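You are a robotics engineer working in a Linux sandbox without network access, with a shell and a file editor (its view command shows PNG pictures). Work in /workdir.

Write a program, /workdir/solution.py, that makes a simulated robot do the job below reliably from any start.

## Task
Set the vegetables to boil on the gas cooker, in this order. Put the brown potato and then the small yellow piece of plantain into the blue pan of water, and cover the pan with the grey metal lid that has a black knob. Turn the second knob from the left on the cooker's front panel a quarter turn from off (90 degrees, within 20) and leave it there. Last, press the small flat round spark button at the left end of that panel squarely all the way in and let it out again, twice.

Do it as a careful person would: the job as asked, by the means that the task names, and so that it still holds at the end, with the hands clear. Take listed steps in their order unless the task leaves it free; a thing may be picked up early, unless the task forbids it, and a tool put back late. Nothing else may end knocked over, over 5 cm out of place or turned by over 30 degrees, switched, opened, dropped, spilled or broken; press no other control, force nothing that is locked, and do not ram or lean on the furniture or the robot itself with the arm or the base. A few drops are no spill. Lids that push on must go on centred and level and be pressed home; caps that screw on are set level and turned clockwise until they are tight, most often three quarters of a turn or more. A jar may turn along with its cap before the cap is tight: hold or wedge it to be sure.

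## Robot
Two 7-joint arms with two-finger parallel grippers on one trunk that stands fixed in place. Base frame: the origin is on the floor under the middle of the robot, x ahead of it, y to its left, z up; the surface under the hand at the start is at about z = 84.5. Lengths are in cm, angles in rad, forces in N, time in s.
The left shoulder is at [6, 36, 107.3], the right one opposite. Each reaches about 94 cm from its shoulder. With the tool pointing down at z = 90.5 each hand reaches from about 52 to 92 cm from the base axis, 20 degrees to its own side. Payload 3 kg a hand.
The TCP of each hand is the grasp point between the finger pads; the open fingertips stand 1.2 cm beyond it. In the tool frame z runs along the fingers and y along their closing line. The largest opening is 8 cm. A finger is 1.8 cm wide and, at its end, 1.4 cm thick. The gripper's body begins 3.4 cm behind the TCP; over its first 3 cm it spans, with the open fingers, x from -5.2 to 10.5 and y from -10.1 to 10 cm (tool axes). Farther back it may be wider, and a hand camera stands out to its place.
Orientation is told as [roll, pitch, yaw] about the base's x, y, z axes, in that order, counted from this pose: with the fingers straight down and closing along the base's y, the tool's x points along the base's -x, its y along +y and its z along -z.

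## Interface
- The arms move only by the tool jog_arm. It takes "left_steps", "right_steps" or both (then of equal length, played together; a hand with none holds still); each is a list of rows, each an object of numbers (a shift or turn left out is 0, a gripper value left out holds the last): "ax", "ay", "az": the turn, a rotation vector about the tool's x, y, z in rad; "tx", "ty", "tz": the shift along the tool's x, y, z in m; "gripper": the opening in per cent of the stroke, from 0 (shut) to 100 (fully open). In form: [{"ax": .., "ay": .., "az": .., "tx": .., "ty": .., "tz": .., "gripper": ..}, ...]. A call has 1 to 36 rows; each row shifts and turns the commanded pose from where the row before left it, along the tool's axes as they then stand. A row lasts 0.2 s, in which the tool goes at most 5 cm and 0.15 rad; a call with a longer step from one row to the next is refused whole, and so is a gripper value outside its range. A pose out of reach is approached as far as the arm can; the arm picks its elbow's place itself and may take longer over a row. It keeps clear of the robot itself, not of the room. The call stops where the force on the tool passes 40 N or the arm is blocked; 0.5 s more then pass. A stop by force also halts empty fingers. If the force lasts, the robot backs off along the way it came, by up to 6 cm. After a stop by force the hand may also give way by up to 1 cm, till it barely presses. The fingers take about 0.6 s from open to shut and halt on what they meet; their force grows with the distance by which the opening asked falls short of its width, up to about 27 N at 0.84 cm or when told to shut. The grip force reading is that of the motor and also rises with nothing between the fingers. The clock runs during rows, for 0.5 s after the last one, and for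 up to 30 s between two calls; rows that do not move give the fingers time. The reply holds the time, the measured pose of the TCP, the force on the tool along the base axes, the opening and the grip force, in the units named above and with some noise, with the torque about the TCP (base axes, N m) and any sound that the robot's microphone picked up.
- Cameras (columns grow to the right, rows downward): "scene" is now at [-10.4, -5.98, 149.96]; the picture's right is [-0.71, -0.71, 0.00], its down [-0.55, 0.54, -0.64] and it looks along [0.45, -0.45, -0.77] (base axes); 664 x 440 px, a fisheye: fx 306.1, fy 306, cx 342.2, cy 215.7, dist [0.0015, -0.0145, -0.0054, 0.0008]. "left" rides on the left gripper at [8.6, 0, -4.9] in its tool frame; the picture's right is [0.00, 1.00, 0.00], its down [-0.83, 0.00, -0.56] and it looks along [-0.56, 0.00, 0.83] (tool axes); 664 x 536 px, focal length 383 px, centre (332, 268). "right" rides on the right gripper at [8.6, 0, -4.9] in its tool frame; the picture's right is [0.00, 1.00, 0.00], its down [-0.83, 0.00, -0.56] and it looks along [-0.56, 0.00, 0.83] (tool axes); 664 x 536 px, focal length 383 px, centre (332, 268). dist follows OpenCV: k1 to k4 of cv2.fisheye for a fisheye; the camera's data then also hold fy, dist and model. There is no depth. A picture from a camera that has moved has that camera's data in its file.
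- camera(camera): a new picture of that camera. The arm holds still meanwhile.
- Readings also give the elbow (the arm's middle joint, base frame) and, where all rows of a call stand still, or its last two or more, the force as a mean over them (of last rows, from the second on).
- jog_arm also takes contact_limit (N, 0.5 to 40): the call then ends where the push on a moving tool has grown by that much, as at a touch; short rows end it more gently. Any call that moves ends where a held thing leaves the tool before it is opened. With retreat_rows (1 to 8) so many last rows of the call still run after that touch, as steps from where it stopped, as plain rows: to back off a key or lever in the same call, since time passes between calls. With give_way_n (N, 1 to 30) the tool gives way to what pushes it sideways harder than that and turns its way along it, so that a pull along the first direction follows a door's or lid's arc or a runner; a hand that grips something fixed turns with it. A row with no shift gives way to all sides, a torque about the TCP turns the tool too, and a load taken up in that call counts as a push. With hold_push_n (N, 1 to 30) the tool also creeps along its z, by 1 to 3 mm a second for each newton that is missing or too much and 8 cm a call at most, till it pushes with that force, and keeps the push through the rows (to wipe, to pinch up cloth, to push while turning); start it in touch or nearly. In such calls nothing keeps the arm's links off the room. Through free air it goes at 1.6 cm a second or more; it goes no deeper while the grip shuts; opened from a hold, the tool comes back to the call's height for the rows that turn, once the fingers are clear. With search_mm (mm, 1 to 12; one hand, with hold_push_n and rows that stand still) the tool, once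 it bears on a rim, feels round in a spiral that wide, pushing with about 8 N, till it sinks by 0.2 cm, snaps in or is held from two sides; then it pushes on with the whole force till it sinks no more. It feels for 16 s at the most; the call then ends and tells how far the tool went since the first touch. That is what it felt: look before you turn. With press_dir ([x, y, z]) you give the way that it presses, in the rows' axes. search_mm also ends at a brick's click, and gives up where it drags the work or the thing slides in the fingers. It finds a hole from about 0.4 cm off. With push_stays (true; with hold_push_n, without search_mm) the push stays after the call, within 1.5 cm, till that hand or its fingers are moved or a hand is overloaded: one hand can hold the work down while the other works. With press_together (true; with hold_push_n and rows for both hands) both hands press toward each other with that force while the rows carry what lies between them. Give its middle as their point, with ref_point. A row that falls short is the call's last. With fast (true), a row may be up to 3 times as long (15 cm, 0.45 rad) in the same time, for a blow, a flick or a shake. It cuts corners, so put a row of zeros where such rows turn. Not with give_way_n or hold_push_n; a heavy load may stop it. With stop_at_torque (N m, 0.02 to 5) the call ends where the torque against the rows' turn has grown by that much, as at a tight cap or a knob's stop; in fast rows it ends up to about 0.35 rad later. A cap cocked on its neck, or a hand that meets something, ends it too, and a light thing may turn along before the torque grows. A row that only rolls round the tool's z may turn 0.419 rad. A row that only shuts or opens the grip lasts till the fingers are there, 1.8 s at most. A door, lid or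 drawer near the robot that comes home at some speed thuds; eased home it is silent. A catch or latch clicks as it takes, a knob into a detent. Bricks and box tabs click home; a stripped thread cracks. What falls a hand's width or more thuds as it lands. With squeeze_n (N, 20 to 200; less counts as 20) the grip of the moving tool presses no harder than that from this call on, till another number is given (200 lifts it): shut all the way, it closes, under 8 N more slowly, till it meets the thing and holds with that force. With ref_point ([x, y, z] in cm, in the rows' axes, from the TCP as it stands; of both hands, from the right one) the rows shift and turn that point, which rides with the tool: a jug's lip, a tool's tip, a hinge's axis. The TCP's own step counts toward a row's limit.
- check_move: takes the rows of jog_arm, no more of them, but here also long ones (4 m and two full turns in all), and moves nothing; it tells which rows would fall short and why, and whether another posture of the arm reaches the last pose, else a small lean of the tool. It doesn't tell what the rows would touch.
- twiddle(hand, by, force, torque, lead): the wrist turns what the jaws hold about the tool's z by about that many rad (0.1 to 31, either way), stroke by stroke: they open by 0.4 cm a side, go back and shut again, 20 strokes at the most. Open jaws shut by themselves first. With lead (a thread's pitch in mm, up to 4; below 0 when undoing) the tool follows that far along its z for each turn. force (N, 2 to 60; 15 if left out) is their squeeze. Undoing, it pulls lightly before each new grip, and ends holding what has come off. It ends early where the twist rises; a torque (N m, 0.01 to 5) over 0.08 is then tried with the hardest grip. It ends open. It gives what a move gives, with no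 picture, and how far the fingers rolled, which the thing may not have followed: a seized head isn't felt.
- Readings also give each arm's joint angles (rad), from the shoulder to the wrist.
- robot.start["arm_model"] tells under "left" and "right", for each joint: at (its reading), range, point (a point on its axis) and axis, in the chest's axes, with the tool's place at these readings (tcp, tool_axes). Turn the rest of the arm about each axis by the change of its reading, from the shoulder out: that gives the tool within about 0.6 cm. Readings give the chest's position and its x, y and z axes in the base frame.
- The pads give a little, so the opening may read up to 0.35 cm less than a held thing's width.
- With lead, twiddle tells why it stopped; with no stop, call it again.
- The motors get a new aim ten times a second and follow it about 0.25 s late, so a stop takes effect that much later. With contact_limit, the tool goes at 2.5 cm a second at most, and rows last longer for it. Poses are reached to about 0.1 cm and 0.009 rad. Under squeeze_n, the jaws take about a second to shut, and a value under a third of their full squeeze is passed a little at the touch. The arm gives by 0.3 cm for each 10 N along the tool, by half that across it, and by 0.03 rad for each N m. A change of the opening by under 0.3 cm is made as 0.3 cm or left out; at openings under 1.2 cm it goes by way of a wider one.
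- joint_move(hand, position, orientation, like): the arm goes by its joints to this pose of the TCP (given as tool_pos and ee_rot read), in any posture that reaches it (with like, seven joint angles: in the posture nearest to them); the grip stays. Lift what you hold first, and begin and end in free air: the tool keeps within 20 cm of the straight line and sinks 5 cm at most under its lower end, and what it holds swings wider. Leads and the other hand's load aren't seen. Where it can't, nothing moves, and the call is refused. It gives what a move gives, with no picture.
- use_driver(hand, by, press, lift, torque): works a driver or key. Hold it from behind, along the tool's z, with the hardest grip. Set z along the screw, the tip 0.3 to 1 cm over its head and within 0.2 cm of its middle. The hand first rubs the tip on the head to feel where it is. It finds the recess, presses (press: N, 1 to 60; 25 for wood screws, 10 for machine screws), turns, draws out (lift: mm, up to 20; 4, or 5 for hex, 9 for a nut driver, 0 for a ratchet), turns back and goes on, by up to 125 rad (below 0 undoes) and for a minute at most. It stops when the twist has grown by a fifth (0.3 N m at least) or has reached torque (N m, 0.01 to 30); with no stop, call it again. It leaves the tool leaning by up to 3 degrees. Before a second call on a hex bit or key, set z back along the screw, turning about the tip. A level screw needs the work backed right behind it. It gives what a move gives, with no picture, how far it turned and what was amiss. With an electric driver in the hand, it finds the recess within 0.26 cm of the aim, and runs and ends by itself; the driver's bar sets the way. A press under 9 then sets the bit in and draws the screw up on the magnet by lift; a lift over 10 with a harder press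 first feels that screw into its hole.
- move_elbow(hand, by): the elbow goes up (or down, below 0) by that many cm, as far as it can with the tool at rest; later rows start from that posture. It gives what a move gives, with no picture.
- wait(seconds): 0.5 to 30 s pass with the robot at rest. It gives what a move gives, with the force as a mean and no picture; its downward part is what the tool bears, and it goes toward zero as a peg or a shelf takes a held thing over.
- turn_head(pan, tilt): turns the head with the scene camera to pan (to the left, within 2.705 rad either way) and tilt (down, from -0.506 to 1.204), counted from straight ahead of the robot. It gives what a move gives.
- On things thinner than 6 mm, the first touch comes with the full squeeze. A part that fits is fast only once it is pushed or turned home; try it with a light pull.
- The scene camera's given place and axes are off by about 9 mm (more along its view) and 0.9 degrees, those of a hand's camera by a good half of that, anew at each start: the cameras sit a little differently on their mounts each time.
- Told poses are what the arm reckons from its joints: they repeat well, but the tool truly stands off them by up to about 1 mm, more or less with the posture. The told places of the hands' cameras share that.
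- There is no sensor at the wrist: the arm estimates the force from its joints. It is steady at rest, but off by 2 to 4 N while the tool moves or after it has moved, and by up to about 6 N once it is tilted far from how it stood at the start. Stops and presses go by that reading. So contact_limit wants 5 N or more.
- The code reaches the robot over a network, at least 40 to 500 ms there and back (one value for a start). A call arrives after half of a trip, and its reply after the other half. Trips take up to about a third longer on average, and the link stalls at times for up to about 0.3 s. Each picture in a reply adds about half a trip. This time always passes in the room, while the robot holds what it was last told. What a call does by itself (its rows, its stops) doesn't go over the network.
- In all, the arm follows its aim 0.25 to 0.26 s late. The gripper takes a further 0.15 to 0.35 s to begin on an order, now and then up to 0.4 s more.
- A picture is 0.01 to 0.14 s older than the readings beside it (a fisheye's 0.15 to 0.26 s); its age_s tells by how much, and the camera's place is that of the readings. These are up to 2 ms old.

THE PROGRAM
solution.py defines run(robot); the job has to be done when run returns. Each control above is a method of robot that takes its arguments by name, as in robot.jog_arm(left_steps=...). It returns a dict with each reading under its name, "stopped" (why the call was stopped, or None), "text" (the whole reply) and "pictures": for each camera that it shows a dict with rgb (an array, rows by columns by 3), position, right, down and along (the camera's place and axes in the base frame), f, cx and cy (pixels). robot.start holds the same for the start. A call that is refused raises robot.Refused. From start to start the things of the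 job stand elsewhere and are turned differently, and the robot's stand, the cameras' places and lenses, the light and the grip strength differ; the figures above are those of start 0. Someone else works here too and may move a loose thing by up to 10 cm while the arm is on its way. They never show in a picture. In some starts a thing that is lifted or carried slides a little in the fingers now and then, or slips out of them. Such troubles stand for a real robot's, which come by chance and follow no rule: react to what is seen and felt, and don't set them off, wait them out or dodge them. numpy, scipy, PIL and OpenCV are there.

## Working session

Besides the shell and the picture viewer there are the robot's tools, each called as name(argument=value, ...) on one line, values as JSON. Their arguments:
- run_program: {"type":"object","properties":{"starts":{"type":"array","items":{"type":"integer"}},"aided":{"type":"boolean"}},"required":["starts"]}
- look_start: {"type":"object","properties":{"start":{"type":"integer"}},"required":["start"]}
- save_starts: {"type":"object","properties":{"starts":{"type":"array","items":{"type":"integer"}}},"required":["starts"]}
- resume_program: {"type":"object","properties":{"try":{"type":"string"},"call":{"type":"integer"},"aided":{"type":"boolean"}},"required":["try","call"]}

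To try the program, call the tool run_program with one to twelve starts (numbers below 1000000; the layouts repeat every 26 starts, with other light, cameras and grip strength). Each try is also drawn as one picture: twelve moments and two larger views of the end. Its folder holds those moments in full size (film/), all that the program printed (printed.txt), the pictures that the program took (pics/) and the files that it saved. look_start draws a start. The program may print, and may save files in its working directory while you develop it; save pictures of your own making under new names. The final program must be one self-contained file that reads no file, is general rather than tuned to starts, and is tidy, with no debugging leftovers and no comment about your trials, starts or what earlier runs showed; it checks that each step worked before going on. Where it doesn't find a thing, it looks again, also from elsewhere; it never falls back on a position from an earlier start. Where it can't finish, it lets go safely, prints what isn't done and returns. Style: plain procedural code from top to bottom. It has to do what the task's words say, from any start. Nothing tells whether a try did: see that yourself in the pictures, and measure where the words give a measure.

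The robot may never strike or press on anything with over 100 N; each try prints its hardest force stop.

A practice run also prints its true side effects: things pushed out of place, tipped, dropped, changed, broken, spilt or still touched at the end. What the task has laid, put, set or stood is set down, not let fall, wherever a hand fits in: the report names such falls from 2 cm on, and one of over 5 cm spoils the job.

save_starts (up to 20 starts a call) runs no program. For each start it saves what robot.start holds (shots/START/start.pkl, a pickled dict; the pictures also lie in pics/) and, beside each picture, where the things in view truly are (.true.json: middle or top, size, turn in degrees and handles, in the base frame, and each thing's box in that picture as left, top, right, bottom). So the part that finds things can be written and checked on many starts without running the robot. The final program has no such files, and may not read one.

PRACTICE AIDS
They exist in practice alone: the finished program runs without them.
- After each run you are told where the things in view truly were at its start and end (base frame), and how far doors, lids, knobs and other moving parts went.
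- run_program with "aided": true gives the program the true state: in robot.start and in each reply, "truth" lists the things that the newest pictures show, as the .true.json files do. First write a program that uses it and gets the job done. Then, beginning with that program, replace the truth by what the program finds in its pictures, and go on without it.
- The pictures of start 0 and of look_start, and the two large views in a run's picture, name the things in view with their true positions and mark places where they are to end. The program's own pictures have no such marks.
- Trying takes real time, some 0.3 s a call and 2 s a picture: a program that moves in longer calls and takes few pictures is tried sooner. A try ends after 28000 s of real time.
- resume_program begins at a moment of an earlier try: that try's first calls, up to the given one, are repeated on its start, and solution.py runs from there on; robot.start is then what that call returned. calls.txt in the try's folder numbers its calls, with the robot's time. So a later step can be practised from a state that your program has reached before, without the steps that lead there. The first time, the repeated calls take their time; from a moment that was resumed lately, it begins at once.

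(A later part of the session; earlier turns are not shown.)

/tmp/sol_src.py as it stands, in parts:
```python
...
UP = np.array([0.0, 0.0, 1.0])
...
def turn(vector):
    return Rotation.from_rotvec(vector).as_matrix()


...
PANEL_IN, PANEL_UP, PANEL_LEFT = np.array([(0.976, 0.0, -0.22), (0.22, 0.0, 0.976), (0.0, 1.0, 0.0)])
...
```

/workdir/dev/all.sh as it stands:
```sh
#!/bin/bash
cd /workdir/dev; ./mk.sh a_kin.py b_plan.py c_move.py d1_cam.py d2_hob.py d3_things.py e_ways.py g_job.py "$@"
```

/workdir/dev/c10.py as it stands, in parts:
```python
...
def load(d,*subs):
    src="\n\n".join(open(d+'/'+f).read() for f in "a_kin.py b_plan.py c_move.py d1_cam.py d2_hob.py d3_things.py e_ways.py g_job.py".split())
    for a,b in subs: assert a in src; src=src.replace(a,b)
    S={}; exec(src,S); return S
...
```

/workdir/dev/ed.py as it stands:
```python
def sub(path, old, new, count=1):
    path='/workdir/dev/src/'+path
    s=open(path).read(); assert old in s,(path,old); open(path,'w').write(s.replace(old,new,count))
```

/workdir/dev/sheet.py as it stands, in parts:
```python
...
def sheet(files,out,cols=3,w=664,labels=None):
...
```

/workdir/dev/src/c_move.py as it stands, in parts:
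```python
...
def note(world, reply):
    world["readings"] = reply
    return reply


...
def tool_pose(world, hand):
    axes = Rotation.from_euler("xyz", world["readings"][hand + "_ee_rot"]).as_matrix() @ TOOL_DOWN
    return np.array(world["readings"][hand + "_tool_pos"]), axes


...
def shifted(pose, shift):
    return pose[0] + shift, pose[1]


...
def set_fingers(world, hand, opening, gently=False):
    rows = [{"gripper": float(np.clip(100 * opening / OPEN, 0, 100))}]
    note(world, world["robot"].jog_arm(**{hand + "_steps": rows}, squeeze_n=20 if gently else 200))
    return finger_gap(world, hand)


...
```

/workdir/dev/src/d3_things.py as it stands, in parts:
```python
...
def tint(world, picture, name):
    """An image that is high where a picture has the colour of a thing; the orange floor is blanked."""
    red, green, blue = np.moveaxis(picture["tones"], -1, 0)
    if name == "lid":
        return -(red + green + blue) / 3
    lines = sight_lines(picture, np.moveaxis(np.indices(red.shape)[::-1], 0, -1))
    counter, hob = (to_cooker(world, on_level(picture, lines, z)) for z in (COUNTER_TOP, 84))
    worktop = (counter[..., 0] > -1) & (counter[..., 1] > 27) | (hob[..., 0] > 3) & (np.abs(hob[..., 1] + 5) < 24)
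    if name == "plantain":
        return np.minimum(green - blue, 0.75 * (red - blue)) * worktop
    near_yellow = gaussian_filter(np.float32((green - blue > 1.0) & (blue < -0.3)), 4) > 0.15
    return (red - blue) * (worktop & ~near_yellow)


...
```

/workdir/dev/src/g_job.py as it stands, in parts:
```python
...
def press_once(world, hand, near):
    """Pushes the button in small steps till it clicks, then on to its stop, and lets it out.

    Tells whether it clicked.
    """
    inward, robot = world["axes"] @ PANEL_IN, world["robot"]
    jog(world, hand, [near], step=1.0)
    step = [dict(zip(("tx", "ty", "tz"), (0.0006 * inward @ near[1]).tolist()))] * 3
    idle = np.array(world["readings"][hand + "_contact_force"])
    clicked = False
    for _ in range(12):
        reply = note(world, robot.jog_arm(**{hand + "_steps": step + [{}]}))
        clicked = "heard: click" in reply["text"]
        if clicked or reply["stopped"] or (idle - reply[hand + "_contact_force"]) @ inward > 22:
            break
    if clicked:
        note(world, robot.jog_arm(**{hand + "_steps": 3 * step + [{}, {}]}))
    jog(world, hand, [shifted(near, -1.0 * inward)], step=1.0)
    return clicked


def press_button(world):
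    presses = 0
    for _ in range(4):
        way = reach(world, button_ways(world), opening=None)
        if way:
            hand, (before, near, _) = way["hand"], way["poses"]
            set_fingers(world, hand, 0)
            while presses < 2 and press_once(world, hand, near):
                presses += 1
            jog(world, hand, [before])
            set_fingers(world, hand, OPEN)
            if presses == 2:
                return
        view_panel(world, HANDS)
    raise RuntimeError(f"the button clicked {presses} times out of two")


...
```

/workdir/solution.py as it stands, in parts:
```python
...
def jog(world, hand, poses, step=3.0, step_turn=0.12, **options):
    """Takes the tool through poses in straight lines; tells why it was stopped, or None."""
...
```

resume_program(try="139_start409", call=142)

```text
start 409: the program ran to its end; ended at 937 s after 310 calls; force stops 11, the hardest at 40 N; side effects: none; picture: runs/141_start409/film.png
truly, at the start (base frame, cm): potato middle [90.8, -42.3, 91.2], turned -41.0 degrees; milk pan middle [47.8, -61.1, 91.9], turned -135.0 degrees; fried plantain piece middle [67.5, -38.5, 89.9], turned 79.0 degrees; pot lid middle [41.4, -78.1, 89.9], turned -135.0 degrees; front left ring knob middle [35.2, -47.5, 79.8], turned to 0.0 degrees (shut 0.0, open 150.0); spark button middle [46.6, -37.3, 79.6], slid to -0.0 (shut 0.0, open 0.3); front right ring knob middle [29.5, -53.2, 79.8], turned to 0.0 degrees (shut 0.0, open 150.0); back left ring knob middle [40.8, -41.8, 79.8], turned to 0.0 degrees (shut 0.0, open 150.0); burner cap middle [36.1, -72.8, 86.3], turned -135.0 degrees; back right ring knob middle [23.9, -58.8, 79.8], turned to 0.0 degrees (shut 0.0, open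 150.0); pan support middle [60.9, -64.3, 86.1], turned -135.0 degrees
truly, at the end (base frame, cm): milk pan middle [47.8, -61.1, 91.9], turned -135.0 degrees; pot lid middle [52.8, -56.1, 98.4], turned -135.0 degrees; front left ring knob middle [35.2, -47.5, 79.8], turned to 89.8 degrees (shut 0.0, open 150.0); spark button middle [46.6, -37.3, 79.6], slid to -0.0 (shut 0.0, open 0.3); back left ring knob middle [40.8, -41.8, 79.8], turned to 0.0 degrees (shut 0.0, open 150.0); burner cap middle [52.8, -56.1, 86.3], turned -135.0 degrees; front right ring knob middle [29.5, -53.2, 79.8], turned to 0.0 degrees (shut 0.0, open 150.0); pan support middle [60.9, -64.3, 86.1], turned -135.0 degrees; oven door middle [32.9, -52.9, 54.1], turned to -0.0 degrees (shut 0.0, open 88.0); oven knob middle [17.9, -64.8, 79.8], turned to 0.0 degrees (shut 0.0, open 190.0)
truly, parts that move: front left ring knob turns from 0 (shut) to 150 (open) degrees: 0 at the start, 0 to 89.8 on the way, 89.8 at the end; spark button slides from 0 (shut) to 3 (open) mm: -0 at the start, -0 to 3 on the way, -0 at the end; front right ring knob turns from 0 (shut) to 150 (open) degrees: 0 at the start, 0 to 0 on the way, 0 at the end; back left ring knob turns from 0 (shut) to 150 (open) degrees: 0 at the start, 0 to 0 on the way, 0 at the end; back right ring knob turns from 0 (shut) to 150 (open) degrees: 0 at the start, 0 to 0 on the way, 0 at the end; oven door turns from 0 (shut) to 88 (open) degrees: -0 at the start, -0 to -0 on the way, -0 at the end; oven knob turns from 0 (shut) to 190 (open) degrees: 0 at the start, 0 to 0 on the way, 0 at the end
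solution.py:1442: RuntimeWarning: invalid value encountered in arccos
  print("tool axes in the cooker's frame", (world["axes"].T @ near[1]).round(2).tolist(), "lean", np.degrees(np.arccos(near[1][:, 2] @ inward)))
tool axes in the cooker's frame [[0.17, 0.14, 0.98], [0.64, -0.77, -0.0], [0.75, 0.63, -0.22]] lean nan
plain stops [] end force, depth [[10.0, 12.5, 15.0], [0.93, 0.94, 0.97]]
one tip stops [(4, 'row 15 ', 0.5, 0.86, True), (8, 'row 13 ', 0.14, 0.88, True), (9, 'row 12 ', 0.0, 0.86, True), (10, 'row 14 ', 0.0, 0.92, True), (15, 'row 14 ', 0.0, 0.91, True), (18, 'row 13 ', 0.0, 0.92, True), (19, 'row 14 ', 0.94, 0.93, True)] end force, depth [[10.0, 13.0, 15.0], [0.93, 0.95, 0.97]]
pitch 5 stops [(4, 'row 11 ', 1.01, 0.82, True)] end force, depth [[11.0, 14.0, 19.0], [0.87, 0.9, 0.92]]
slow stops [(2, 'row 28 ', 0.76, 0.86, True), (4, 'row 25 ', 0.0, 0.89, True), (16, 'row 25 ', 0.11, 0.91, True)] end force, depth [[10.0, 14.0, 15.0], [0.92, 0.95, 0.96]]
```

```bash
cd /workdir/dev; grep "press_once" /workdir/runs/126_start243/log.txt | cut -c1-170 | head -24; python - <<'P'
from ed import sub
sub('g_job.py', """    if clicked:
        note(world, robot.jog_arm(**{hand + "_steps": 3 * step + [{}, {}]}))
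""", """    for _ in range(3 if clicked else 0):
        if not note(world, robot.jog_arm(**{hand + "_steps": 3 * step + [{}, {}]}))["stopped"]:
            break
""")
P
cat > src/x_exp13.py <<'P'
def run(robot):
    world = {"robot": robot, "readings": robot.start, "axes": turn(np.radians(YAW) * UP)}
    hand = HAND
    near = tool_pose(world, hand)
    inward = world["axes"] @ PANEL_IN
    plain = robot.jog_arm
    log = []
    class Spy:
        def jog_arm(self, **k):
            r = plain(**k); log.append(r); return r
    world["robot"] = Spy()
    pose = shifted(near, 0.4 * near[1][:, 1] + 0.3 * inward)
    for n in range(30):
        first = len(log)
        press_once(world, hand, pose)
        L = log[first:]
        line = [("C" if "heard: click" in r["text"] else "") + ("S" if r["stopped"] else "") + "%.2f/%d" % ((np.array(r[hand + "_tool_pos"]) - near[0]) @ inward, -np.array(r[hand + "_contact_force"]) @ inward) for r in L[1:-1]]
        if any(r["stopped"] for r in L) or n < 2:
            print(n, *line, flush=True)
            set_fingers(world, hand, 2.0); set_fingers(world, hand, 0)
YAW, HAND = -45, "left"
P
./all.sh x_exp13.py
```

```text
169 t288 jog_a l press_once>jog [-1.4, 15.3, 80.1] w 0.0 30.6 F [-0.8, -0.4, -1.9] 
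170 t289 jog_a l press_once [-1.3, 15.3, 80.0] w 0.0 30.2 F [-0.7, 0.2, -1.8] 
171 t290 jog_a l press_once [-1.0, 15.3, 80.0] w 0.0 30.3 F [-0.4, 0.6, -0.7] 
172 t291 jog_a l press_once [-0.9, 15.4, 80.0] w 0.0 30.4 F [-0.4, 0.0, -0.8] 
173 t292 jog_a l press_once [-0.8, 15.3, 79.9] w 0.0 30.4 F [-2.9, 0.8, 0.5] heard: click 
174 t294 jog_a l press_once [-0.6, 15.3, 79.9] w 0.0 30.4 F [-11.3, 3.9, 4.1] 
175 t296 jog_a l press_once>jog [-1.9, 15.2, 80.2] w 0.0 30.2 F [1.9, 1.5, -0.1] 
176 t296 jog_a l press_once>jog [-1.3, 15.4, 80.1] w 0.0 29.7 F [0.1, 1.0, -1.2] 
177 t298 jog_a l press_once [-1.2, 15.4, 80.0] w 0.0 30.4 F [-0.3, 0.9, 0.0] 
178 t299 jog_a l press_once [-1.0, 15.4, 80.0] w 0.0 30.4 F [-0.4, 0.9, -0.6] 
179 t300 jog_a l press_once [-0.9, 15.4, 80.0] w 0.0 30.5 F [-1.8, 1.0, 0.0] 
180 t301 jog_a l press_once [-0.8, 15.4, 80.0] w 0.0 30.7 F [-1.9, -0.1, 1.4] heard: click 
181 t302 jog_a l press_once [-0.7, 15.4, 80.0] w 0.0 30.7 F [-0.9, 0.4, 0.9] STOP stopped in row 2 (left hand): the force on the tool passed its limit at 40 N (the readin
182 t303 jog_a l press_once>jog [-2.2, 15.4, 80.2] w 0.0 0.1 F [2.1, 1.2, 0.1] 
```

resume_program(try="139_start409", call=142)

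```text
start 409: the program ran to its end; ended at 548 s after 207 calls; force stops 6, the hardest at 40 N; side effects: none; picture: runs/142_start409/film.png
truly, at the start (base frame, cm): potato middle [90.8, -42.3, 91.2], turned -41.0 degrees; milk pan middle [47.8, -61.1, 91.9], turned -135.0 degrees; fried plantain piece middle [67.5, -38.5, 89.9], turned 79.0 degrees; pot lid middle [41.4, -78.1, 89.9], turned -135.0 degrees; front left ring knob middle [35.2, -47.5, 79.8], turned to 0.0 degrees (shut 0.0, open 150.0); spark button middle [46.6, -37.3, 79.6], slid to -0.0 (shut 0.0, open 0.3); front right ring knob middle [29.5, -53.2, 79.8], turned to 0.0 degrees (shut 0.0, open 150.0); back left ring knob middle [40.8, -41.8, 79.8], turned to 0.0 degrees (shut 0.0, open 150.0); burner cap middle [36.1, -72.8, 86.3], turned -135.0 degrees; back right ring knob middle [23.9, -58.8, 79.8], turned to 0.0 degrees (shut 0.0, open 150.0); pan support middle [60.9, -64.3, 86.1], turned -135.0 degrees
truly, at the end (base frame, cm): milk pan middle [47.8, -61.1, 91.9], turned -135.0 degrees; pot lid middle [52.8, -56.1, 98.4], turned -135.0 degrees; front left ring knob middle [35.2, -47.5, 79.8], turned to 89.8 degrees (shut 0.0, open 150.0); spark button middle [46.6, -37.3, 79.6], slid to -0.0 (shut 0.0, open 0.3); back left ring knob middle [40.8, -41.8, 79.8], turned to 0.0 degrees (shut 0.0, open 150.0); burner cap middle [52.8, -56.1, 86.3], turned -135.0 degrees; front right ring knob middle [29.5, -53.2, 79.8], turned to 0.0 degrees (shut 0.0, open 150.0); pan support middle [60.9, -64.3, 86.1], turned -135.0 degrees; oven door middle [32.9, -52.9, 54.1], turned to -0.0 degrees (shut 0.0, open 88.0); oven knob middle [17.9, -64.8, 79.8], turned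 to 0.0 degrees (shut 0.0, open 190.0)
truly, parts that move: front left ring knob turns from 0 (shut) to 150 (open) degrees: 0 at the start, 0 to 89.8 on the way, 89.8 at the end; spark button slides from 0 (shut) to 3 (open) mm: -0 at the start, -0 to 3 on the way, -0 at the end; front right ring knob turns from 0 (shut) to 150 (open) degrees: 0 at the start, 0 to 0 on the way, 0 at the end; back left ring knob turns from 0 (shut) to 150 (open) degrees: 0 at the start, 0 to 0 on the way, 0 at the end; back right ring knob turns from 0 (shut) to 150 (open) degrees: 0 at the start, 0 to 0 on the way, 0 at the end; oven door turns from 0 (shut) to 88 (open) degrees: -0 at the start, -0 to -0 on the way, -0 at the end; oven knob turns from 0 (shut) to 190 (open) degrees: 0 at the start, 0 to 0 on the way, 0 at the end
0 0.49/0 0.64/0 C0.79/1 0.94/13
1 0.56/1 0.67/1 C0.85/2 0.95/13
2 0.44/0 0.63/2 C0.76/1 S0.89/2 0.96/17
6 0.47/0 0.67/1 C0.81/2 S0.88/1 0.94/18
13 0.49/0 0.66/1 C0.80/1 S0.85/1 0.94/16
15 0.40/0 0.62/0 C0.78/2 S0.83/1 0.96/16
23 0.52/0 0.68/1 C0.81/2 S0.89/3 0.95/19
24 0.49/0 0.67/1 C0.81/2 S0.89/1 0.96/17
```

```bash
cd /workdir/dev; python - <<'P'
from ed import sub
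sub('g_job.py', """    inward, robot = world["axes"] @ PANEL_IN, world["robot"]
    jog(world, hand, [near], step=1.0)
""", """    inward, robot = world["axes"] @ PANEL_IN, world["robot"]
    set_fingers(world, hand, 0)
    jog(world, hand, [near], step=1.0)
""")
sub('g_job.py', """            set_fingers(world, hand, 0)
            while presses""", """            while presses""")
sub('g_job.py', '''    """Pushes the button in small steps till it clicks, then on to its stop, and lets it out.

    Tells whether it clicked.
''', '''    """Pushes the button in small steps till it clicks, then on to its end, and lets it out.

    A push to the end that is cut short is taken up again. Tells whether the button clicked.
''')
sub('d3_things.py', '''the orange floor is blanked."""''', '''what is off the worktops is blanked."""''')
P
./all.sh; awk 'length>120{print "long: "FNR}' /workdir/solution.py; wc -l /workdir/solution.py; grep -n "open(\|pickle\|truth\|DEBUG\|print(" /workdir/solution.py; python - <<'P'
import ast, re
src=open('/workdir/solution.py').read(); t=ast.parse(src)
names=[n.name for n in t.body if isinstance(n,ast.FunctionDef)]
for n in t.body:
    if isinstance(n,ast.Assign):
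        names+=[x.id for tg in n.targets for x in ast.walk(tg) if isinstance(x,ast.Name)]
    if isinstance(n,(ast.Import,ast.ImportFrom)): names+=[a.asname or a.name for a in n.names]
print('used once:',[n for n in names if len(re.findall(r'\b'+n+r'\b',src))<2])
P
grep -n "#" /workdir/solution.py | grep -v "# -----"; cp /workdir/solution.py /workdir/dev/final_candidate.py
```

```text
1435 /workdir/solution.py
1430:            print(f"Stopped: {problem}. Not done: {', '.join(title for title, _, _ in steps[index:])}.")
1433:        print("All steps are done.")
used once: ['run']
78:SHOULDER = np.array([6.0, -36.0, 107.3])      # the right one; the left arm is its mirror image
85:# Balls that cover an arm: link (7 is the tool), middle in that link's axes, radius.
186:# The fitted kitchen round the cooker, as boxes: from and to in u, v and z.
188:    (0.5, 70, -29.5, 19.5, 0, 85.5),          # cooker
189:    (7, 53, -29, 18, 0, GRATE_TOP),           # pan supports
190:    (53, 70, -29.5, 19.5, 0, 102),            # cooker's back
191:    (-2, 1, -27, 10.5, 78, 82.3),             # knobs
192:    (-5.1, 1, -28, 18, 70.8, 73.5),           # oven handle
193:    (-2, 70, 26.5, 250, 0, COUNTER_TOP),      # left counter
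194:    (46, 60, 32, 47, 0, 97),                  # soap tub
195:    (42, 70, 58, 250, 0, 122),                # taps
196:    (-2, 70, 115, 250, 0, 115),               # things beyond the sink
197:    (-250, 0, -250, -40, 0, COUNTER_TOP),     # right counter
199:    (-250, 70, -250, -58, 0, 122),            # things on the right counter
200:    (60, 90, -250, 250, 0, 250),              # wall
201:    (23, 70, -250, 250, 136, 250),            # wall cupboards
205:# The space over the hob and the counter where the loose things may be.
208:# The wall cupboards' open doors and their knobs, as upright slabs: both ends in u and v, half thickness,
209:# from and to in z.
214:# The robot's platform, mast and head as boxes and the columns under its arms as slabs, in the base frame.
513:CAMERA_PLACE = np.array([8.6, 0.0, -4.9])     # in the tool's frame, as are its right, down and along
517:# Edges of an open finger's black tip, from end to end in the tool's frame, and the points taken on each. The first
518:# shows against the room, and so counts least; the others show against the white finger.
609:HOB = np.array([29.85, -5.3, 87.35])          # the middle of the pan supports
690:WIDTH = {"potato": 5.6, "plantain": 3.7, "lid": 3.2}       # the lid is known by its knob
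692:# The height of a thing's middle on a worktop, a radius within it, one beyond it and its least contrast in tint.
694:RISE = {"potato": 0.7, "plantain": -0.2, "lid": 0.1}        # of a thing's middle over that of its outlines
843:# Radius and height over the thing's place of the upright cylinders that cover it.
1019:# Places in the cooker's frame from over which the hands see the counter and then the hob.
```

run_program(starts=[416,443,470,497,524,551,578,605,632,659,686,713])

```text
start 416: the program ran to its end; ended at 280 s after 182 calls; force stops 0; side effects: none; picture: runs/143_start416/film.png
truly, at the start (base frame, cm): potato middle [84.1, -40.8, 91.2], turned 142.0 degrees; milk pan middle [44.3, -57.6, 91.9], turned -135.0 degrees; fried plantain piece middle [63.0, -17.7, 89.9], turned -49.0 degrees; pot lid middle [37.8, -74.6, 89.9], turned -135.0 degrees; front left ring knob middle [31.7, -44.0, 79.8], turned to 0.0 degrees (shut 0.0, open 150.0); spark button middle [43.1, -33.7, 79.6], slid to -0.0 (shut 0.0, open 0.3); burner cap middle [32.5, -69.3, 86.3], turned -135.0 degrees; pan support middle [57.4, -60.7, 86.1], turned -135.0 degrees; corner cupboard left door middle [46.4, -53.5, 169.7], turned to 143.0 degrees (shut 0.0, open 146.0)
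truly, at the end (base frame, cm): milk pan middle [44.0, -57.6, 91.9], turned -135.0 degrees; front left ring knob middle [31.7, -44.0, 79.8], turned to 87.9 degrees (shut 0.0, open 150.0); spark button middle [43.1, -33.7, 79.6], slid to -0.0 (shut 0.0, open 0.3); oven knob middle [14.3, -61.3, 79.8], turned to 0.0 degrees (shut 0.0, open 190.0); back right ring knob middle [20.4, -55.3, 79.8], turned to 0.0 degrees (shut 0.0, open 150.0); burner cap middle [32.5, -69.3, 86.3], turned -135.0 degrees; front right ring knob middle [26.0, -49.6, 79.8], turned to 0.0 degrees (shut 0.0, open 150.0)
truly, parts that move: front left ring knob turns from 0 (shut) to 150 (open) degrees: 0 at the start, 0 to 87.9 on the way, 87.9 at the end; spark button slides from 0 (shut) to 3 (open) mm: -0 at the start, -0 to 3 on the way, -0 at the end; corner cupboard left door turns from 0 (shut) to 146 (open) degrees: 143 at the start, 143 to 143 on the way, 143 at the end; tall wall cupboard door turns from 0 (shut) to 95 (open) degrees: 69 at the start, 69 to 69 on the way, 69 at the end; back left ring knob turns from 0 (shut) to 150 (open) degrees: 0 at the start, 0 to 0 on the way, 0 at the end; front right ring knob turns from 0 (shut) to 150 (open) degrees: 0 at the start, 0 to 0 on the way, 0 at the end; back right ring knob turns from 0 (shut) to 150 (open) degrees: 0 at the start, 0 to 0 on the way, 0 at the end; oven door turns from 0 (shut) to 88 (open) degrees: -0 at the start, -0 to -0 on the way, -0 at the end
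All steps are done.

start 443: the program ran to its end; ended at 316 s after 175 calls; force stops 0; side effects: none; picture: runs/143_start443/film.png
truly, at the start (base frame, cm): potato middle [75.8, -67.0, 91.2], turned 143.0 degrees; milk pan middle [40.7, -82.3, 91.9], turned -135.0 degrees; fried plantain piece middle [69.7, -61.5, 89.9], turned 71.0 degrees; pot lid middle [34.3, -99.3, 89.9], turned -135.0 degrees; front left ring knob middle [28.1, -68.7, 79.8], turned to 0.0 degrees (shut 0.0, open 150.0); spark button middle [39.6, -58.5, 79.6], slid to -0.0 (shut 0.0, open 0.3)
truly, at the end (base frame, cm): milk pan middle [40.7, -82.4, 91.9], turned -135.0 degrees; pot lid middle [45.9, -77.3, 98.4], turned -135.0 degrees
truly, parts that move: front left ring knob turns from 0 (shut) to 150 (open) degrees: 0 at the start, 0 to 89.4 on the way, 89.4 at the end; spark button slides from 0 (shut) to 3 (open) mm: -0 at the start, -0 to 3 on the way, -0 at the end; front right ring knob turns from 0 (shut) to 150 (open) degrees: 0 at the start, 0 to 0 on the way, 0 at the end; back left ring knob turns from 0 (shut) to 150 (open) degrees: 0 at the start, 0 to 0 on the way, 0 at the end; back right ring knob turns from 0 (shut) to 150 (open) degrees: 0 at the start, 0 to 0 on the way, 0 at the end; oven knob turns from 0 (shut) to 190 (open) degrees: 0 at the start, 0 to 0 on the way, 0 at the end; hot tap turns from 0 (shut) to 120 (open) degrees: 0 at the start, 0 to 0 on the way, 0 at the end; oven door turns from 0 (shut) to 88 (open) degrees: -0 at the start, -0 to -0 on the way, -0 at the end
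All steps are done.

start 470: the program ran to its end; ended at 351 s after 198 calls; force stops 0; side effects: none; picture: runs/143_start470/film.png
truly, at the start (base frame, cm): potato middle [67.0, 21.5, 91.2], turned -70.0 degrees; milk pan middle [77.0, -9.4, 91.9], turned -90.0 degrees; fried plantain piece middle [76.7, 25.4, 89.9], turned -135.0 degrees; pot lid middle [84.5, -26.0, 89.9], turned -90.0 degrees; front left ring knob middle [58.5, -8.7, 79.8], turned to 0.0 degrees (shut 0.0, open 150.0); spark button middle [59.3, 6.6, 79.6], slid to -0.0 (shut 0.0, open 0.3); burner cap middle [77.0, -26.0, 86.3], turned -90.0 degrees; back right ring knob middle [58.5, -24.7, 79.8], turned to 0.0 degrees (shut 0.0, open 150.0); front right ring knob middle [58.5, -16.7, 79.8], turned to 0.0 degrees (shut 0.0, open 150.0); oven knob middle [58.5, -33.2, 79.8], turned to 0.0 degrees (shut 0.0, open 190.0); back left ring knob middle [58.5, -0.7, 79.8], turned to 0.0 degrees (shut 0.0, open 150.0); pan support middle [88.5, -26.0, 86.1], turned -90.0 degrees
truly, at the end (base frame, cm): potato middle [76.0, -1.0, 90.5], turned -33.0 degrees; milk pan middle [76.9, -9.6, 91.9], turned -88.0 degrees; fried plantain piece middle [81.1, -1.0, 89.8], turned -70.0 degrees; pot lid middle [76.7, -2.7, 98.4], turned -90.0 degrees; front left ring knob middle [58.5, -8.7, 79.8], turned to 89.1 degrees (shut 0.0, open 150.0)
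truly, parts that move: front left ring knob turns from 0 (shut) to 150 (open) degrees: 0 at the start, 0 to 89.1 on the way, 89.1 at the end; spark button slides from 0 (shut) to 3 (open) mm: -0 at the start, -0 to 3 on the way, -0 at the end; back right ring knob turns from 0 (shut) to 150 (open) degrees: 0 at the start, 0 to 0 on the way, 0 at the end; front right ring knob turns from 0 (shut) to 150 (open) degrees: 0 at the start, 0 to 0 on the way, 0 at the end; oven knob turns from 0 (shut) to 190 (open) degrees: 0 at the start, 0 to 0 on the way, 0 at the end; back left ring knob turns from 0 (shut) to 150 (open) degrees: 0 at the start, 0 to 0 on the way, 0 at the end; oven door turns from 0 (shut) to 88 (open) degrees: -0 at the start, -0 to -0 on the way, -0 at the end; coffee maker lid turns from 0 (shut) to 82 (open) degrees: 8.8 at the start, 8.8 to 8.8 on the way, 8.8 at the end
All steps are done.

start 497: the program ran to its end; ended at 300 s after 173 calls; force stops 0; side effects: none; picture: runs/143_start497/film.png
truly, at the start (base frame, cm): potato middle [91.8, 27.3, 91.2], turned -35.0 degrees; milk pan middle [72.0, -14.4, 91.9], turned -90.0 degrees; fried plantain piece middle [62.9, 20.9, 89.9], turned -66.0 degrees; pot lid middle [79.5, -31.0, 89.9], turned -90.0 degrees; front left ring knob middle [53.5, -13.7, 79.8], turned to 0.0 degrees (shut 0.0, open 150.0); spark button middle [54.3, 1.6, 79.6], slid to -0.0 (shut 0.0, open 0.3); burner cap middle [72.0, -31.0, 86.3], turned -90.0 degrees; back right ring knob middle [53.5, -29.7, 79.8], turned to 0.0 degrees (shut 0.0, open 150.0); front right ring knob middle [53.5, -21.7, 79.8], turned to 0.0 degrees (shut 0.0, open 150.0); oven knob middle [53.5, -38.2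, 79.8], turned to 0.0 degrees (shut 0.0, open 190.0); pan support middle [83.5, -31.0, 86.1], turned -90.0 degrees
truly, at the end (base frame, cm): potato middle [69.7, -4.6, 90.4], turned -112.0 degrees; milk pan middle [72.0, -14.4, 91.9], turned -90.0 degrees; pot lid middle [72.0, -7.2, 98.4], turned -90.0 degrees; front left ring knob middle [53.5, -13.7, 79.8], turned to 89.5 degrees (shut 0.0, open 150.0)
truly, parts that move: front left ring knob turns from 0 (shut) to 150 (open) degrees: 0 at the start, 0 to 89.5 on the way, 89.5 at the end; spark button slides from 0 (shut) to 3 (open) mm: -0 at the start, -0 to 3 on the way, -0 at the end; back right ring knob turns from 0 (shut) to 150 (open) degrees: 0 at the start, 0 to 0 on the way, 0 at the end; front right ring knob turns from 0 (shut) to 150 (open) degrees: 0 at the start, 0 to 0 on the way, 0 at the end; oven knob turns from 0 (shut) to 190 (open) degrees: 0 at the start, 0 to 0 on the way, 0 at the end; back left ring knob turns from 0 (shut) to 150 (open) degrees: 0 at the start, 0 to 0 on the way, 0 at the end; hot tap turns from 0 (shut) to 120 (open) degrees: 0 at the start, 0 to 0 on the way, 0 at the end; tap spout turns from -50 (shut) to 50 (open) degrees: -42 at the start, -42 to -42 on the way, -42 at the end
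All steps are done.

start 524: the program ran to its end; ended at 294 s after 189 calls; force stops 0; side effects: none; picture: runs/143_start524/film.png
truly, at the start (base frame, cm): potato middle [88.2, 18.0, 91.0], turned 127.0 degrees; milk pan middle [72.0, -24.4, 91.9], turned -90.0 degrees; fried plantain piece middle [67.0, 14.1, 89.9], turned -70.0 degrees; pot lid middle [79.5, -41.0, 89.9], turned -90.0 degrees; front left ring knob middle [53.5, -23.7, 79.8], turned to 0.0 degrees (shut 0.0, open 150.0); spark button middle [54.3, -8.4, 79.6], slid to -0.0 (shut 0.0, open 0.3); burner cap middle [72.0, -41.0, 86.3], turned -90.0 degrees
truly, at the end (base frame, cm): milk pan middle [72.0, -24.4, 91.9], turned -89.0 degrees; pot lid middle [71.9, -17.3, 98.4], turned -90.0 degrees; front left ring knob middle [53.5, -23.7, 79.8], turned to 90.2 degrees (shut 0.0, open 150.0); spark button middle [54.3, -8.4, 79.6], slid to -0.0 (shut 0.0, open 0.3)
truly, parts that move: front left ring knob turns from 0 (shut) to 150 (open) degrees: 0 at the start, 0 to 90.2 on the way, 90.2 at the end; spark button slides from 0 (shut) to 3 (open) mm: -0 at the start, -0 to 3 on the way, -0 at the end; back right ring knob turns from 0 (shut) to 150 (open) degrees: 0 at the start, 0 to 0 on the way, 0 at the end; front right ring knob turns from 0 (shut) to 150 (open) degrees: 0 at the start, 0 to 0 on the way, 0 at the end; oven knob turns from 0 (shut) to 190 (open) degrees: 0 at the start, 0 to 0 on the way, 0 at the end; back left ring knob turns from 0 (shut) to 150 (open) degrees: 0 at the start, 0 to 0 on the way, 0 at the end; hot tap turns from 0 (shut) to 120 (open) degrees: 0 at the start, 0 to 0 on the way, 0 at the end; oven door turns from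 0 (shut) to 88 (open) degrees: -0 at the start, -0 to -0 on the way, -0 at the end
All steps are done.

start 551: the program ran to its end; ended at 359 s after 204 calls; force stops 0; side effects: none; picture: runs/143_start551/film.png
truly, at the start (base frame, cm): potato middle [59.9, 25.3, 91.2], turned -8.0 degrees; milk pan middle [67.0, -19.4, 91.9], turned -90.0 degrees; fried plantain piece middle [72.7, 9.9, 89.9], turned 122.0 degrees; pot lid middle [74.5, -36.0, 89.9], turned -90.0 degrees; front left ring knob middle [48.5, -18.7, 79.8], turned to 0.0 degrees (shut 0.0, open 150.0); spark button middle [49.3, -3.4, 79.6], slid to -0.0 (shut 0.0, open 0.3); burner cap middle [67.0, -36.0, 86.3], turned -90.0 degrees; pan support middle [78.5, -36.0, 86.1], turned -90.0 degrees; back right ring knob middle [48.5, -34.7, 79.8], turned to 0.0 degrees (shut 0.0, open 150.0); front right ring knob middle [48.5, -26.7, 79.8], turned to 0.0 degrees (shut 0.0, open 150.0)
truly, at the end (base frame, cm): milk pan middle [67.0, -19.3, 91.9], turned -90.0 degrees; pot lid middle [67.2, -12.2, 98.4], turned -90.0 degrees; front left ring knob middle [48.5, -18.7, 79.8], turned to 90.3 degrees (shut 0.0, open 150.0); spark button middle [49.3, -3.4, 79.6], slid to -0.0 (shut 0.0, open 0.3)
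truly, parts that move: front left ring knob turns from 0 (shut) to 150 (open) degrees: 0 at the start, 0 to 90.3 on the way, 90.3 at the end; spark button slides from 0 (shut) to 3 (open) mm: -0 at the start, -0 to 3 on the way, -0 at the end; back right ring knob turns from 0 (shut) to 150 (open) degrees: 0 at the start, 0 to 0 on the way, 0 at the end; front right ring knob turns from 0 (shut) to 150 (open) degrees: 0 at the start, 0 to 0 on the way, 0 at the end; oven knob turns from 0 (shut) to 190 (open) degrees: 0 at the start, 0 to 0 on the way, 0 at the end; back left ring knob turns from 0 (shut) to 150 (open) degrees: 0 at the start, 0 to 0 on the way, 0 at the end; oven door turns from 0 (shut) to 88 (open) degrees: -0 at the start, -0 to -0 on the way, -0 at the end; coffee maker switch slides from 0 (shut) to 3 (open) mm: -0 at the start, -0 to -0 on the way, -0 at the end
All steps are done.

start 578: the program ran to its end; ended at 337 s after 208 calls; force stops 0; side effects: none; picture: runs/143_start578/film.png
truly, at the start (base frame, cm): potato middle [60.1, 30.1, 91.2], turned -32.0 degrees; milk pan middle [72.0, -14.4, 91.9], turned -90.0 degrees; fried plantain piece middle [63.7, 20.8, 89.9], turned 45.0 degrees; pot lid middle [79.5, -31.0, 89.9], turned -90.0 degrees; front left ring knob middle [53.5, -13.7, 79.8], turned to 0.0 degrees (shut 0.0, open 150.0); spark button middle [54.3, 1.6, 79.6], slid to -0.0 (shut 0.0, open 0.3); burner cap middle [72.0, -31.0, 86.3], turned -90.0 degrees
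truly, at the end (base frame, cm): milk pan middle [72.1, -14.0, 91.9], turned -91.0 degrees; pot lid middle [72.1, -6.9, 98.4], turned -90.0 degrees; front left ring knob middle [53.5, -13.7, 79.8], turned to 90.6 degrees (shut 0.0, open 150.0); spark button middle [54.3, 1.6, 79.6], slid to -0.0 (shut 0.0, open 0.3)
truly, parts that move: front left ring knob turns from 0 (shut) to 150 (open) degrees: 0 at the start, 0 to 90.6 on the way, 90.6 at the end; spark button slides from 0 (shut) to 3 (open) mm: -0 at the start, -0 to 3 on the way, -0 at the end; front right ring knob turns from 0 (shut) to 150 (open) degrees: 0 at the start, 0 to 0 on the way, 0 at the end; back right ring knob turns from 0 (shut) to 150 (open) degrees: 0 at the start, 0 to 0 on the way, 0 at the end; oven knob turns from 0 (shut) to 190 (open) degrees: 0 at the start, 0 to 0 on the way, 0 at the end; back left ring knob turns from 0 (shut) to 150 (open) degrees: 0 at the start, 0 to 0 on the way, 0 at the end; coffee maker switch slides from 0 (shut) to 3 (open) mm: -0 at the start, -0 to -0 on the way, -0 at the end; oven door turns from 0 (shut) to 88 (open) degrees: -0 at the start, -0 to -0 on the way, -0 at the end
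All steps are done.

start 605: the program ran to its end; ended at 335 s after 192 calls; force stops 0; side effects: none; picture: runs/143_start605/film.png
truly, at the start (base frame, cm): potato middle [57.2, 23.0, 91.2], turned -125.0 degrees; milk pan middle [72.0, -9.4, 91.9], turned -90.0 degrees; fried plantain piece middle [65.0, 31.8, 89.9], turned -109.0 degrees; pot lid middle [79.5, -26.0, 89.9], turned -90.0 degrees; front left ring knob middle [53.5, -8.7, 79.8], turned to 0.0 degrees (shut 0.0, open 150.0); spark button middle [54.3, 6.6, 79.6], slid to -0.0 (shut 0.0, open 0.3); burner cap middle [72.0, -26.0, 86.3], turned -90.0 degrees; front right ring knob middle [53.5, -16.7, 79.8], turned to 0.0 degrees (shut 0.0, open 150.0); back right ring knob middle [53.5, -24.7, 79.8], turned to 0.0 degrees (shut 0.0, open 150.0); back left ring knob middle [53.5, -0.7, 79.8], turned to 0.0 degrees (shut 0.0, open 150.0)
truly, at the end (base frame, cm): milk pan middle [72.1, -9.3, 91.9], turned -91.0 degrees; pot lid middle [72.0, -2.0, 98.4], turned -90.0 degrees; front left ring knob middle [53.5, -8.7, 79.8], turned to 90.0 degrees (shut 0.0, open 150.0); spark button middle [54.3, 6.6, 79.6], slid to -0.0 (shut 0.0, open 0.3)
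truly, parts that move: front left ring knob turns from 0 (shut) to 150 (open) degrees: 0 at the start, 0 to 90 on the way, 90 at the end; spark button slides from 0 (shut) to 3 (open) mm: -0 at the start, -0 to 3 on the way, -0 at the end; front right ring knob turns from 0 (shut) to 150 (open) degrees: 0 at the start, 0 to 0 on the way, 0 at the end; back right ring knob turns from 0 (shut) to 150 (open) degrees: 0 at the start, 0 to 0 on the way, 0 at the end; back left ring knob turns from 0 (shut) to 150 (open) degrees: 0 at the start, 0 to 0 on the way, 0 at the end; oven knob turns from 0 (shut) to 190 (open) degrees: 0 at the start, 0 to 0 on the way, 0 at the end; oven door turns from 0 (shut) to 88 (open) degrees: -0 at the start, -0 to -0 on the way, -0 at the end; microwave door turns from 0 (shut) to 95 (open) degrees: 0 at the start, 0 to 0 on the way, 0 at the end
All steps are done.

start 632: the program ran to its end; ended at 331 s after 198 calls; force stops 0; side effects: none; picture: runs/143_start632/film.png
truly, at the start (base frame, cm): potato middle [90.7, 31.8, 91.2], turned 135.0 degrees; milk pan middle [72.0, -4.4, 91.9], turned -90.0 degrees; fried plantain piece middle [69.5, 29.2, 89.9], turned 126.0 degrees; pot lid middle [79.5, -21.0, 89.9], turned -90.0 degrees; front left ring knob middle [53.5, -3.7, 79.8], turned to 0.0 degrees (shut 0.0, open 150.0); spark button middle [54.3, 11.6, 79.6], slid to -0.0 (shut 0.0, open 0.3); burner cap middle [72.0, -21.0, 86.3], turned -90.0 degrees
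truly, at the end (base frame, cm): milk pan middle [72.0, -4.4, 91.9], turned -90.0 degrees; pot lid middle [72.0, 2.5, 98.4], turned -90.0 degrees; front left ring knob middle [53.5, -3.7, 79.8], turned to 89.9 degrees (shut 0.0, open 150.0); spark button middle [54.3, 11.6, 79.6], slid to -0.0 (shut 0.0, open 0.3); oven knob middle [53.5, -28.2, 79.8], turned to 0.0 degrees (shut 0.0, open 190.0); back right ring knob middle [53.5, -19.7, 79.8], turned to 0.0 degrees (shut 0.0, open 150.0)
truly, parts that move: front left ring knob turns from 0 (shut) to 150 (open) degrees: 0 at the start, 0 to 90.1 on the way, 89.9 at the end; spark button slides from 0 (shut) to 3 (open) mm: -0 at the start, -0 to 3 on the way, -0 at the end; oven knob turns from 0 (shut) to 190 (open) degrees: 0 at the start, 0 to 0 on the way, 0 at the end; back right ring knob turns from 0 (shut) to 150 (open) degrees: 0 at the start, 0 to 0 on the way, 0 at the end; front right ring knob turns from 0 (shut) to 150 (open) degrees: 0 at the start, 0 to 0 on the way, 0 at the end; back left ring knob turns from 0 (shut) to 150 (open) degrees: 0 at the start, 0 to 0 on the way, 0 at the end; oven door turns from 0 (shut) to 88 (open) degrees: -0 at the start, -0 to -0 on the way, -0 at the end; hot tap turns from 0 (shut) to 120 (open) degrees: 0 at the start, 0 to 0 on the way, 0 at the end
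All steps are done.

start 659: the program ran to its end; ended at 317 s after 175 calls; force stops 0; side effects: none; picture: runs/143_start659/film.png
truly, at the start (base frame, cm): potato middle [89.4, 19.6, 91.2], turned 153.0 degrees; milk pan middle [77.0, -19.4, 91.9], turned -90.0 degrees; fried plantain piece middle [72.3, 20.5, 89.9], turned -72.0 degrees; pot lid middle [84.5, -36.0, 89.9], turned -90.0 degrees; front left ring knob middle [58.5, -18.7, 79.8], turned to 0.0 degrees (shut 0.0, open 150.0); spark button middle [59.3, -3.4, 79.6], slid to -0.0 (shut 0.0, open 0.3); burner cap middle [77.0, -36.0, 86.3], turned -90.0 degrees; back right ring knob middle [58.5, -34.7, 79.8], turned to 0.0 degrees (shut 0.0, open 150.0); front right ring knob middle [58.5, -26.7, 79.8], turned to 0.0 degrees (shut 0.0, open 150.0); oven knob middle [58.5, -43.2, 79.8], turned to 0.0 degrees (shut 0.0, open 190.0); pan support middle [88.5, -36.0, 86.1], turned -90.0 degrees
truly, at the end (base frame, cm): milk pan middle [76.4, -18.6, 91.9], turned -93.0 degrees; pot lid middle [76.8, -11.5, 98.4], turned -90.0 degrees; front left ring knob middle [58.5, -18.7, 79.8], turned to 89.7 degrees (shut 0.0, open 150.0); spark button middle [59.3, -3.4, 79.6], slid to -0.0 (shut 0.0, open 0.3)
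truly, parts that move: front left ring knob turns from 0 (shut) to 150 (open) degrees: 0 at the start, 0 to 89.7 on the way, 89.7 at the end; spark button slides from 0 (shut) to 3 (open) mm: -0 at the start, -0 to 3 on the way, -0 at the end; back right ring knob turns from 0 (shut) to 150 (open) degrees: 0 at the start, 0 to 0 on the way, 0 at the end; front right ring knob turns from 0 (shut) to 150 (open) degrees: 0 at the start, 0 to 0 on the way, 0 at the end; oven knob turns from 0 (shut) to 190 (open) degrees: 0 at the start, 0 to 0 on the way, 0 at the end; back left ring knob turns from 0 (shut) to 150 (open) degrees: 0 at the start, 0 to 0 on the way, 0 at the end; hot tap turns from 0 (shut) to 120 (open) degrees: 0 at the start, 0 to 0 on the way, 0 at the end; oven door turns from 0 (shut) to 88 (open) degrees: -0 at the start, -0 to -0 on the way, -0 at the end
All steps are done.

start 686: the program ran to its end; ended at 260 s after 174 calls; force stops 0; side effects: none; picture: runs/143_start686/film.png
truly, at the start (base frame, cm): potato middle [61.5, -20.1, 91.2], turned 50.0 degrees; milk pan middle [47.8, -54.0, 91.9], turned -135.0 degrees; fried plantain piece middle [82.7, -40.0, 89.9], turned -54.0 degrees; pot lid middle [41.4, -71.1, 89.9], turned -135.0 degrees; front left ring knob middle [35.2, -40.4, 79.8], turned to 0.0 degrees (shut 0.0, open 150.0); spark button middle [46.6, -30.2, 79.6], slid to -0.0 (shut 0.0, open 0.3); burner cap middle [36.1, -65.8, 86.3], turned -135.0 degrees; front right ring knob middle [29.5, -46.1, 79.8], turned to 0.0 degrees (shut 0.0, open 150.0); back right ring knob middle [23.9, -51.7, 79.8], turned to 0.0 degrees (shut 0.0, open 150.0); pan support middle [44.2, -73.9, 86.1],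 turned -135.0 degrees
truly, at the end (base frame, cm): milk pan middle [47.8, -54.0, 91.9], turned -135.0 degrees; pot lid middle [52.8, -49.1, 98.4], turned -135.0 degrees; front left ring knob middle [35.2, -40.4, 79.8], turned to 89.7 degrees (shut 0.0, open 150.0); spark button middle [46.6, -30.2, 79.6], slid to -0.0 (shut 0.0, open 0.3); oven knob middle [17.9, -57.7, 79.8], turned to 0.0 degrees (shut 0.0, open 190.0); back right ring knob middle [23.9, -51.7, 79.8], turned to 0.0 degrees (shut 0.0, open 150.0); burner cap middle [36.1, -65.8, 86.3], turned -135.0 degrees; front right ring knob middle [29.5, -46.1, 79.8], turned to 0.0 degrees (shut 0.0, open 150.0); pan support middle [44.2, -73.9, 86.1], turned -135.0 degrees
truly, parts that move: front left ring knob turns from 0 (shut) to 150 (open) degrees: 0 at the start, 0 to 89.7 on the way, 89.7 at the end; spark button slides from 0 (shut) to 3 (open) mm: -0 at the start, -0 to 3 on the way, -0 at the end; front right ring knob turns from 0 (shut) to 150 (open) degrees: 0 at the start, 0 to 0 on the way, 0 at the end; back right ring knob turns from 0 (shut) to 150 (open) degrees: 0 at the start, 0 to 0 on the way, 0 at the end; back left ring knob turns from 0 (shut) to 150 (open) degrees: 0 at the start, 0 to 0 on the way, 0 at the end; oven door turns from 0 (shut) to 88 (open) degrees: -0 at the start, -0 to -0 on the way, -0 at the end; oven knob turns from 0 (shut) to 190 (open) degrees: 0 at the start, 0 to 0 on the way, 0 at the end; microwave door turns from 0 (shut) to 95 (open) degrees: 0 at the start, 0 to 0 on the way, 0 at the end
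All steps are done.

start 713: the program ran to its end; ended at 267 s after 161 calls; force stops 0; side effects: none; picture: runs/143_start713/film.png
truly, at the start (base frame, cm): potato middle [82.3, 35.3, 91.2], turned -49.0 degrees; milk pan middle [77.0, -4.4, 91.9], turned -90.0 degrees; fried plantain piece middle [63.8, 33.6, 89.9], turned 154.0 degrees; pot lid middle [84.5, -21.0, 89.9], turned -90.0 degrees; front left ring knob middle [58.5, -3.7, 79.8], turned to 0.0 degrees (shut 0.0, open 150.0); spark button middle [59.3, 11.6, 79.6], slid to -0.0 (shut 0.0, open 0.3); back right ring knob middle [58.5, -19.7, 79.8], turned to 0.0 degrees (shut 0.0, open 150.0); front right ring knob middle [58.5, -11.7, 79.8], turned to 0.0 degrees (shut 0.0, open 150.0); burner cap middle [77.0, -21.0, 86.3], turned -90.0 degrees; oven knob middle [58.5, -28.2, 79.8], turned to 0.0 degrees (shut 0.0, open 190.0)
truly, at the end (base frame, cm): milk pan middle [77.0, -4.4, 91.9], turned -90.0 degrees; pot lid middle [77.0, 2.8, 98.4], turned -90.0 degrees; front left ring knob middle [58.5, -3.7, 79.8], turned to 89.9 degrees (shut 0.0, open 150.0); spark button middle [59.3, 11.6, 79.6], slid to -0.0 (shut 0.0, open 0.3); oven knob middle [58.5, -28.2, 79.8], turned to 0.0 degrees (shut 0.0, open 190.0); back right ring knob middle [58.5, -19.7, 79.8], turned to 0.0 degrees (shut 0.0, open 150.0)
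truly, parts that move: front left ring knob turns from 0 (shut) to 150 (open) degrees: 0 at the start, 0 to 89.9 on the way, 89.9 at the end; spark button slides from 0 (shut) to 3 (open) mm: -0 at the start, -0 to 3 on the way, -0 at the end; back right ring knob turns from 0 (shut) to 150 (open) degrees: 0 at the start, 0 to 0 on the way, 0 at the end; front right ring knob turns from 0 (shut) to 150 (open) degrees: 0 at the start, 0 to 0 on the way, 0 at the end; oven knob turns from 0 (shut) to 190 (open) degrees: 0 at the start, 0 to 0 on the way, 0 at the end; back left ring knob turns from 0 (shut) to 150 (open) degrees: 0 at the start, 0 to 0 on the way, 0 at the end; oven door turns from 0 (shut) to 88 (open) degrees: -0 at the start, -0 to -0 on the way, -0 at the end
All steps are done.
```

```bash
cd /workdir/runs; ls 143_start416/pics | head -8; ls 143_start416/pics | wc -l; cat 143_start416/pics/$(ls 143_start416/pics | grep json | head -5 | tail -1) | head -c 500; echo; cd /workdir/dev; cat > w13.py <<'P'
import glob, os, sys, json, cv2, numpy as np, sheet
S={}; exec(open('/workdir/dev/final_candidate.py').read(), S)
A,B,T=[],[],[]
for d in sorted(glob.glob(f'/workdir/runs/{sys.argv[1]}_*')):
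    over=[]
    for f in sorted(glob.glob(d+'/pics/*.png')):
        if 'scene' in f or not os.path.exists(f[:-4]+'.json'): continue
        j=json.load(open(f[:-4]+'.json')); im=cv2.imread(f)
        if j['along'][2]>-0.85: continue
        b=im.astype(int); blue=((b[...,0]-b[...,2]>25)&(b[...,0]-b[...,1]>15))
        p=S['develop'](dict(j,rgb=im[...,::-1]),np.zeros(6))
        rim=S['pan_rim'](p)
        if rim is not None and np.linalg.norm(S['project'](p,rim)-[332,268])<130: over.append(f)
    A.append(cv2.imread(over[-1])); T.append(os.path.basename(d)); 
    B.append(cv2.imread(sorted(glob.glob(d+'/film/*.png'))[-1]))
sheet.sheet(A,'/workdir/view/a.png',4,320,T); sheet.sheet(B,'/workdir/view/b.png',4,400,T)
P
python w13.py 143
```

```text
000_left.json
000_left.png
000_right.json
000_right.png
000_scene.json
000_scene.png
014_right.json
014_right.png
70
{"position": [43.15, -53.29, 112.04], "right": [-0.9262, 0.3544, -0.1287], "down": [0.3389, 0.9322, 0.1277], "along": [0.1652, 0.0746, -0.9834], "f": 382.8, "cx": 332.0, "cy": 268.0, "age_s": 0.038}
```

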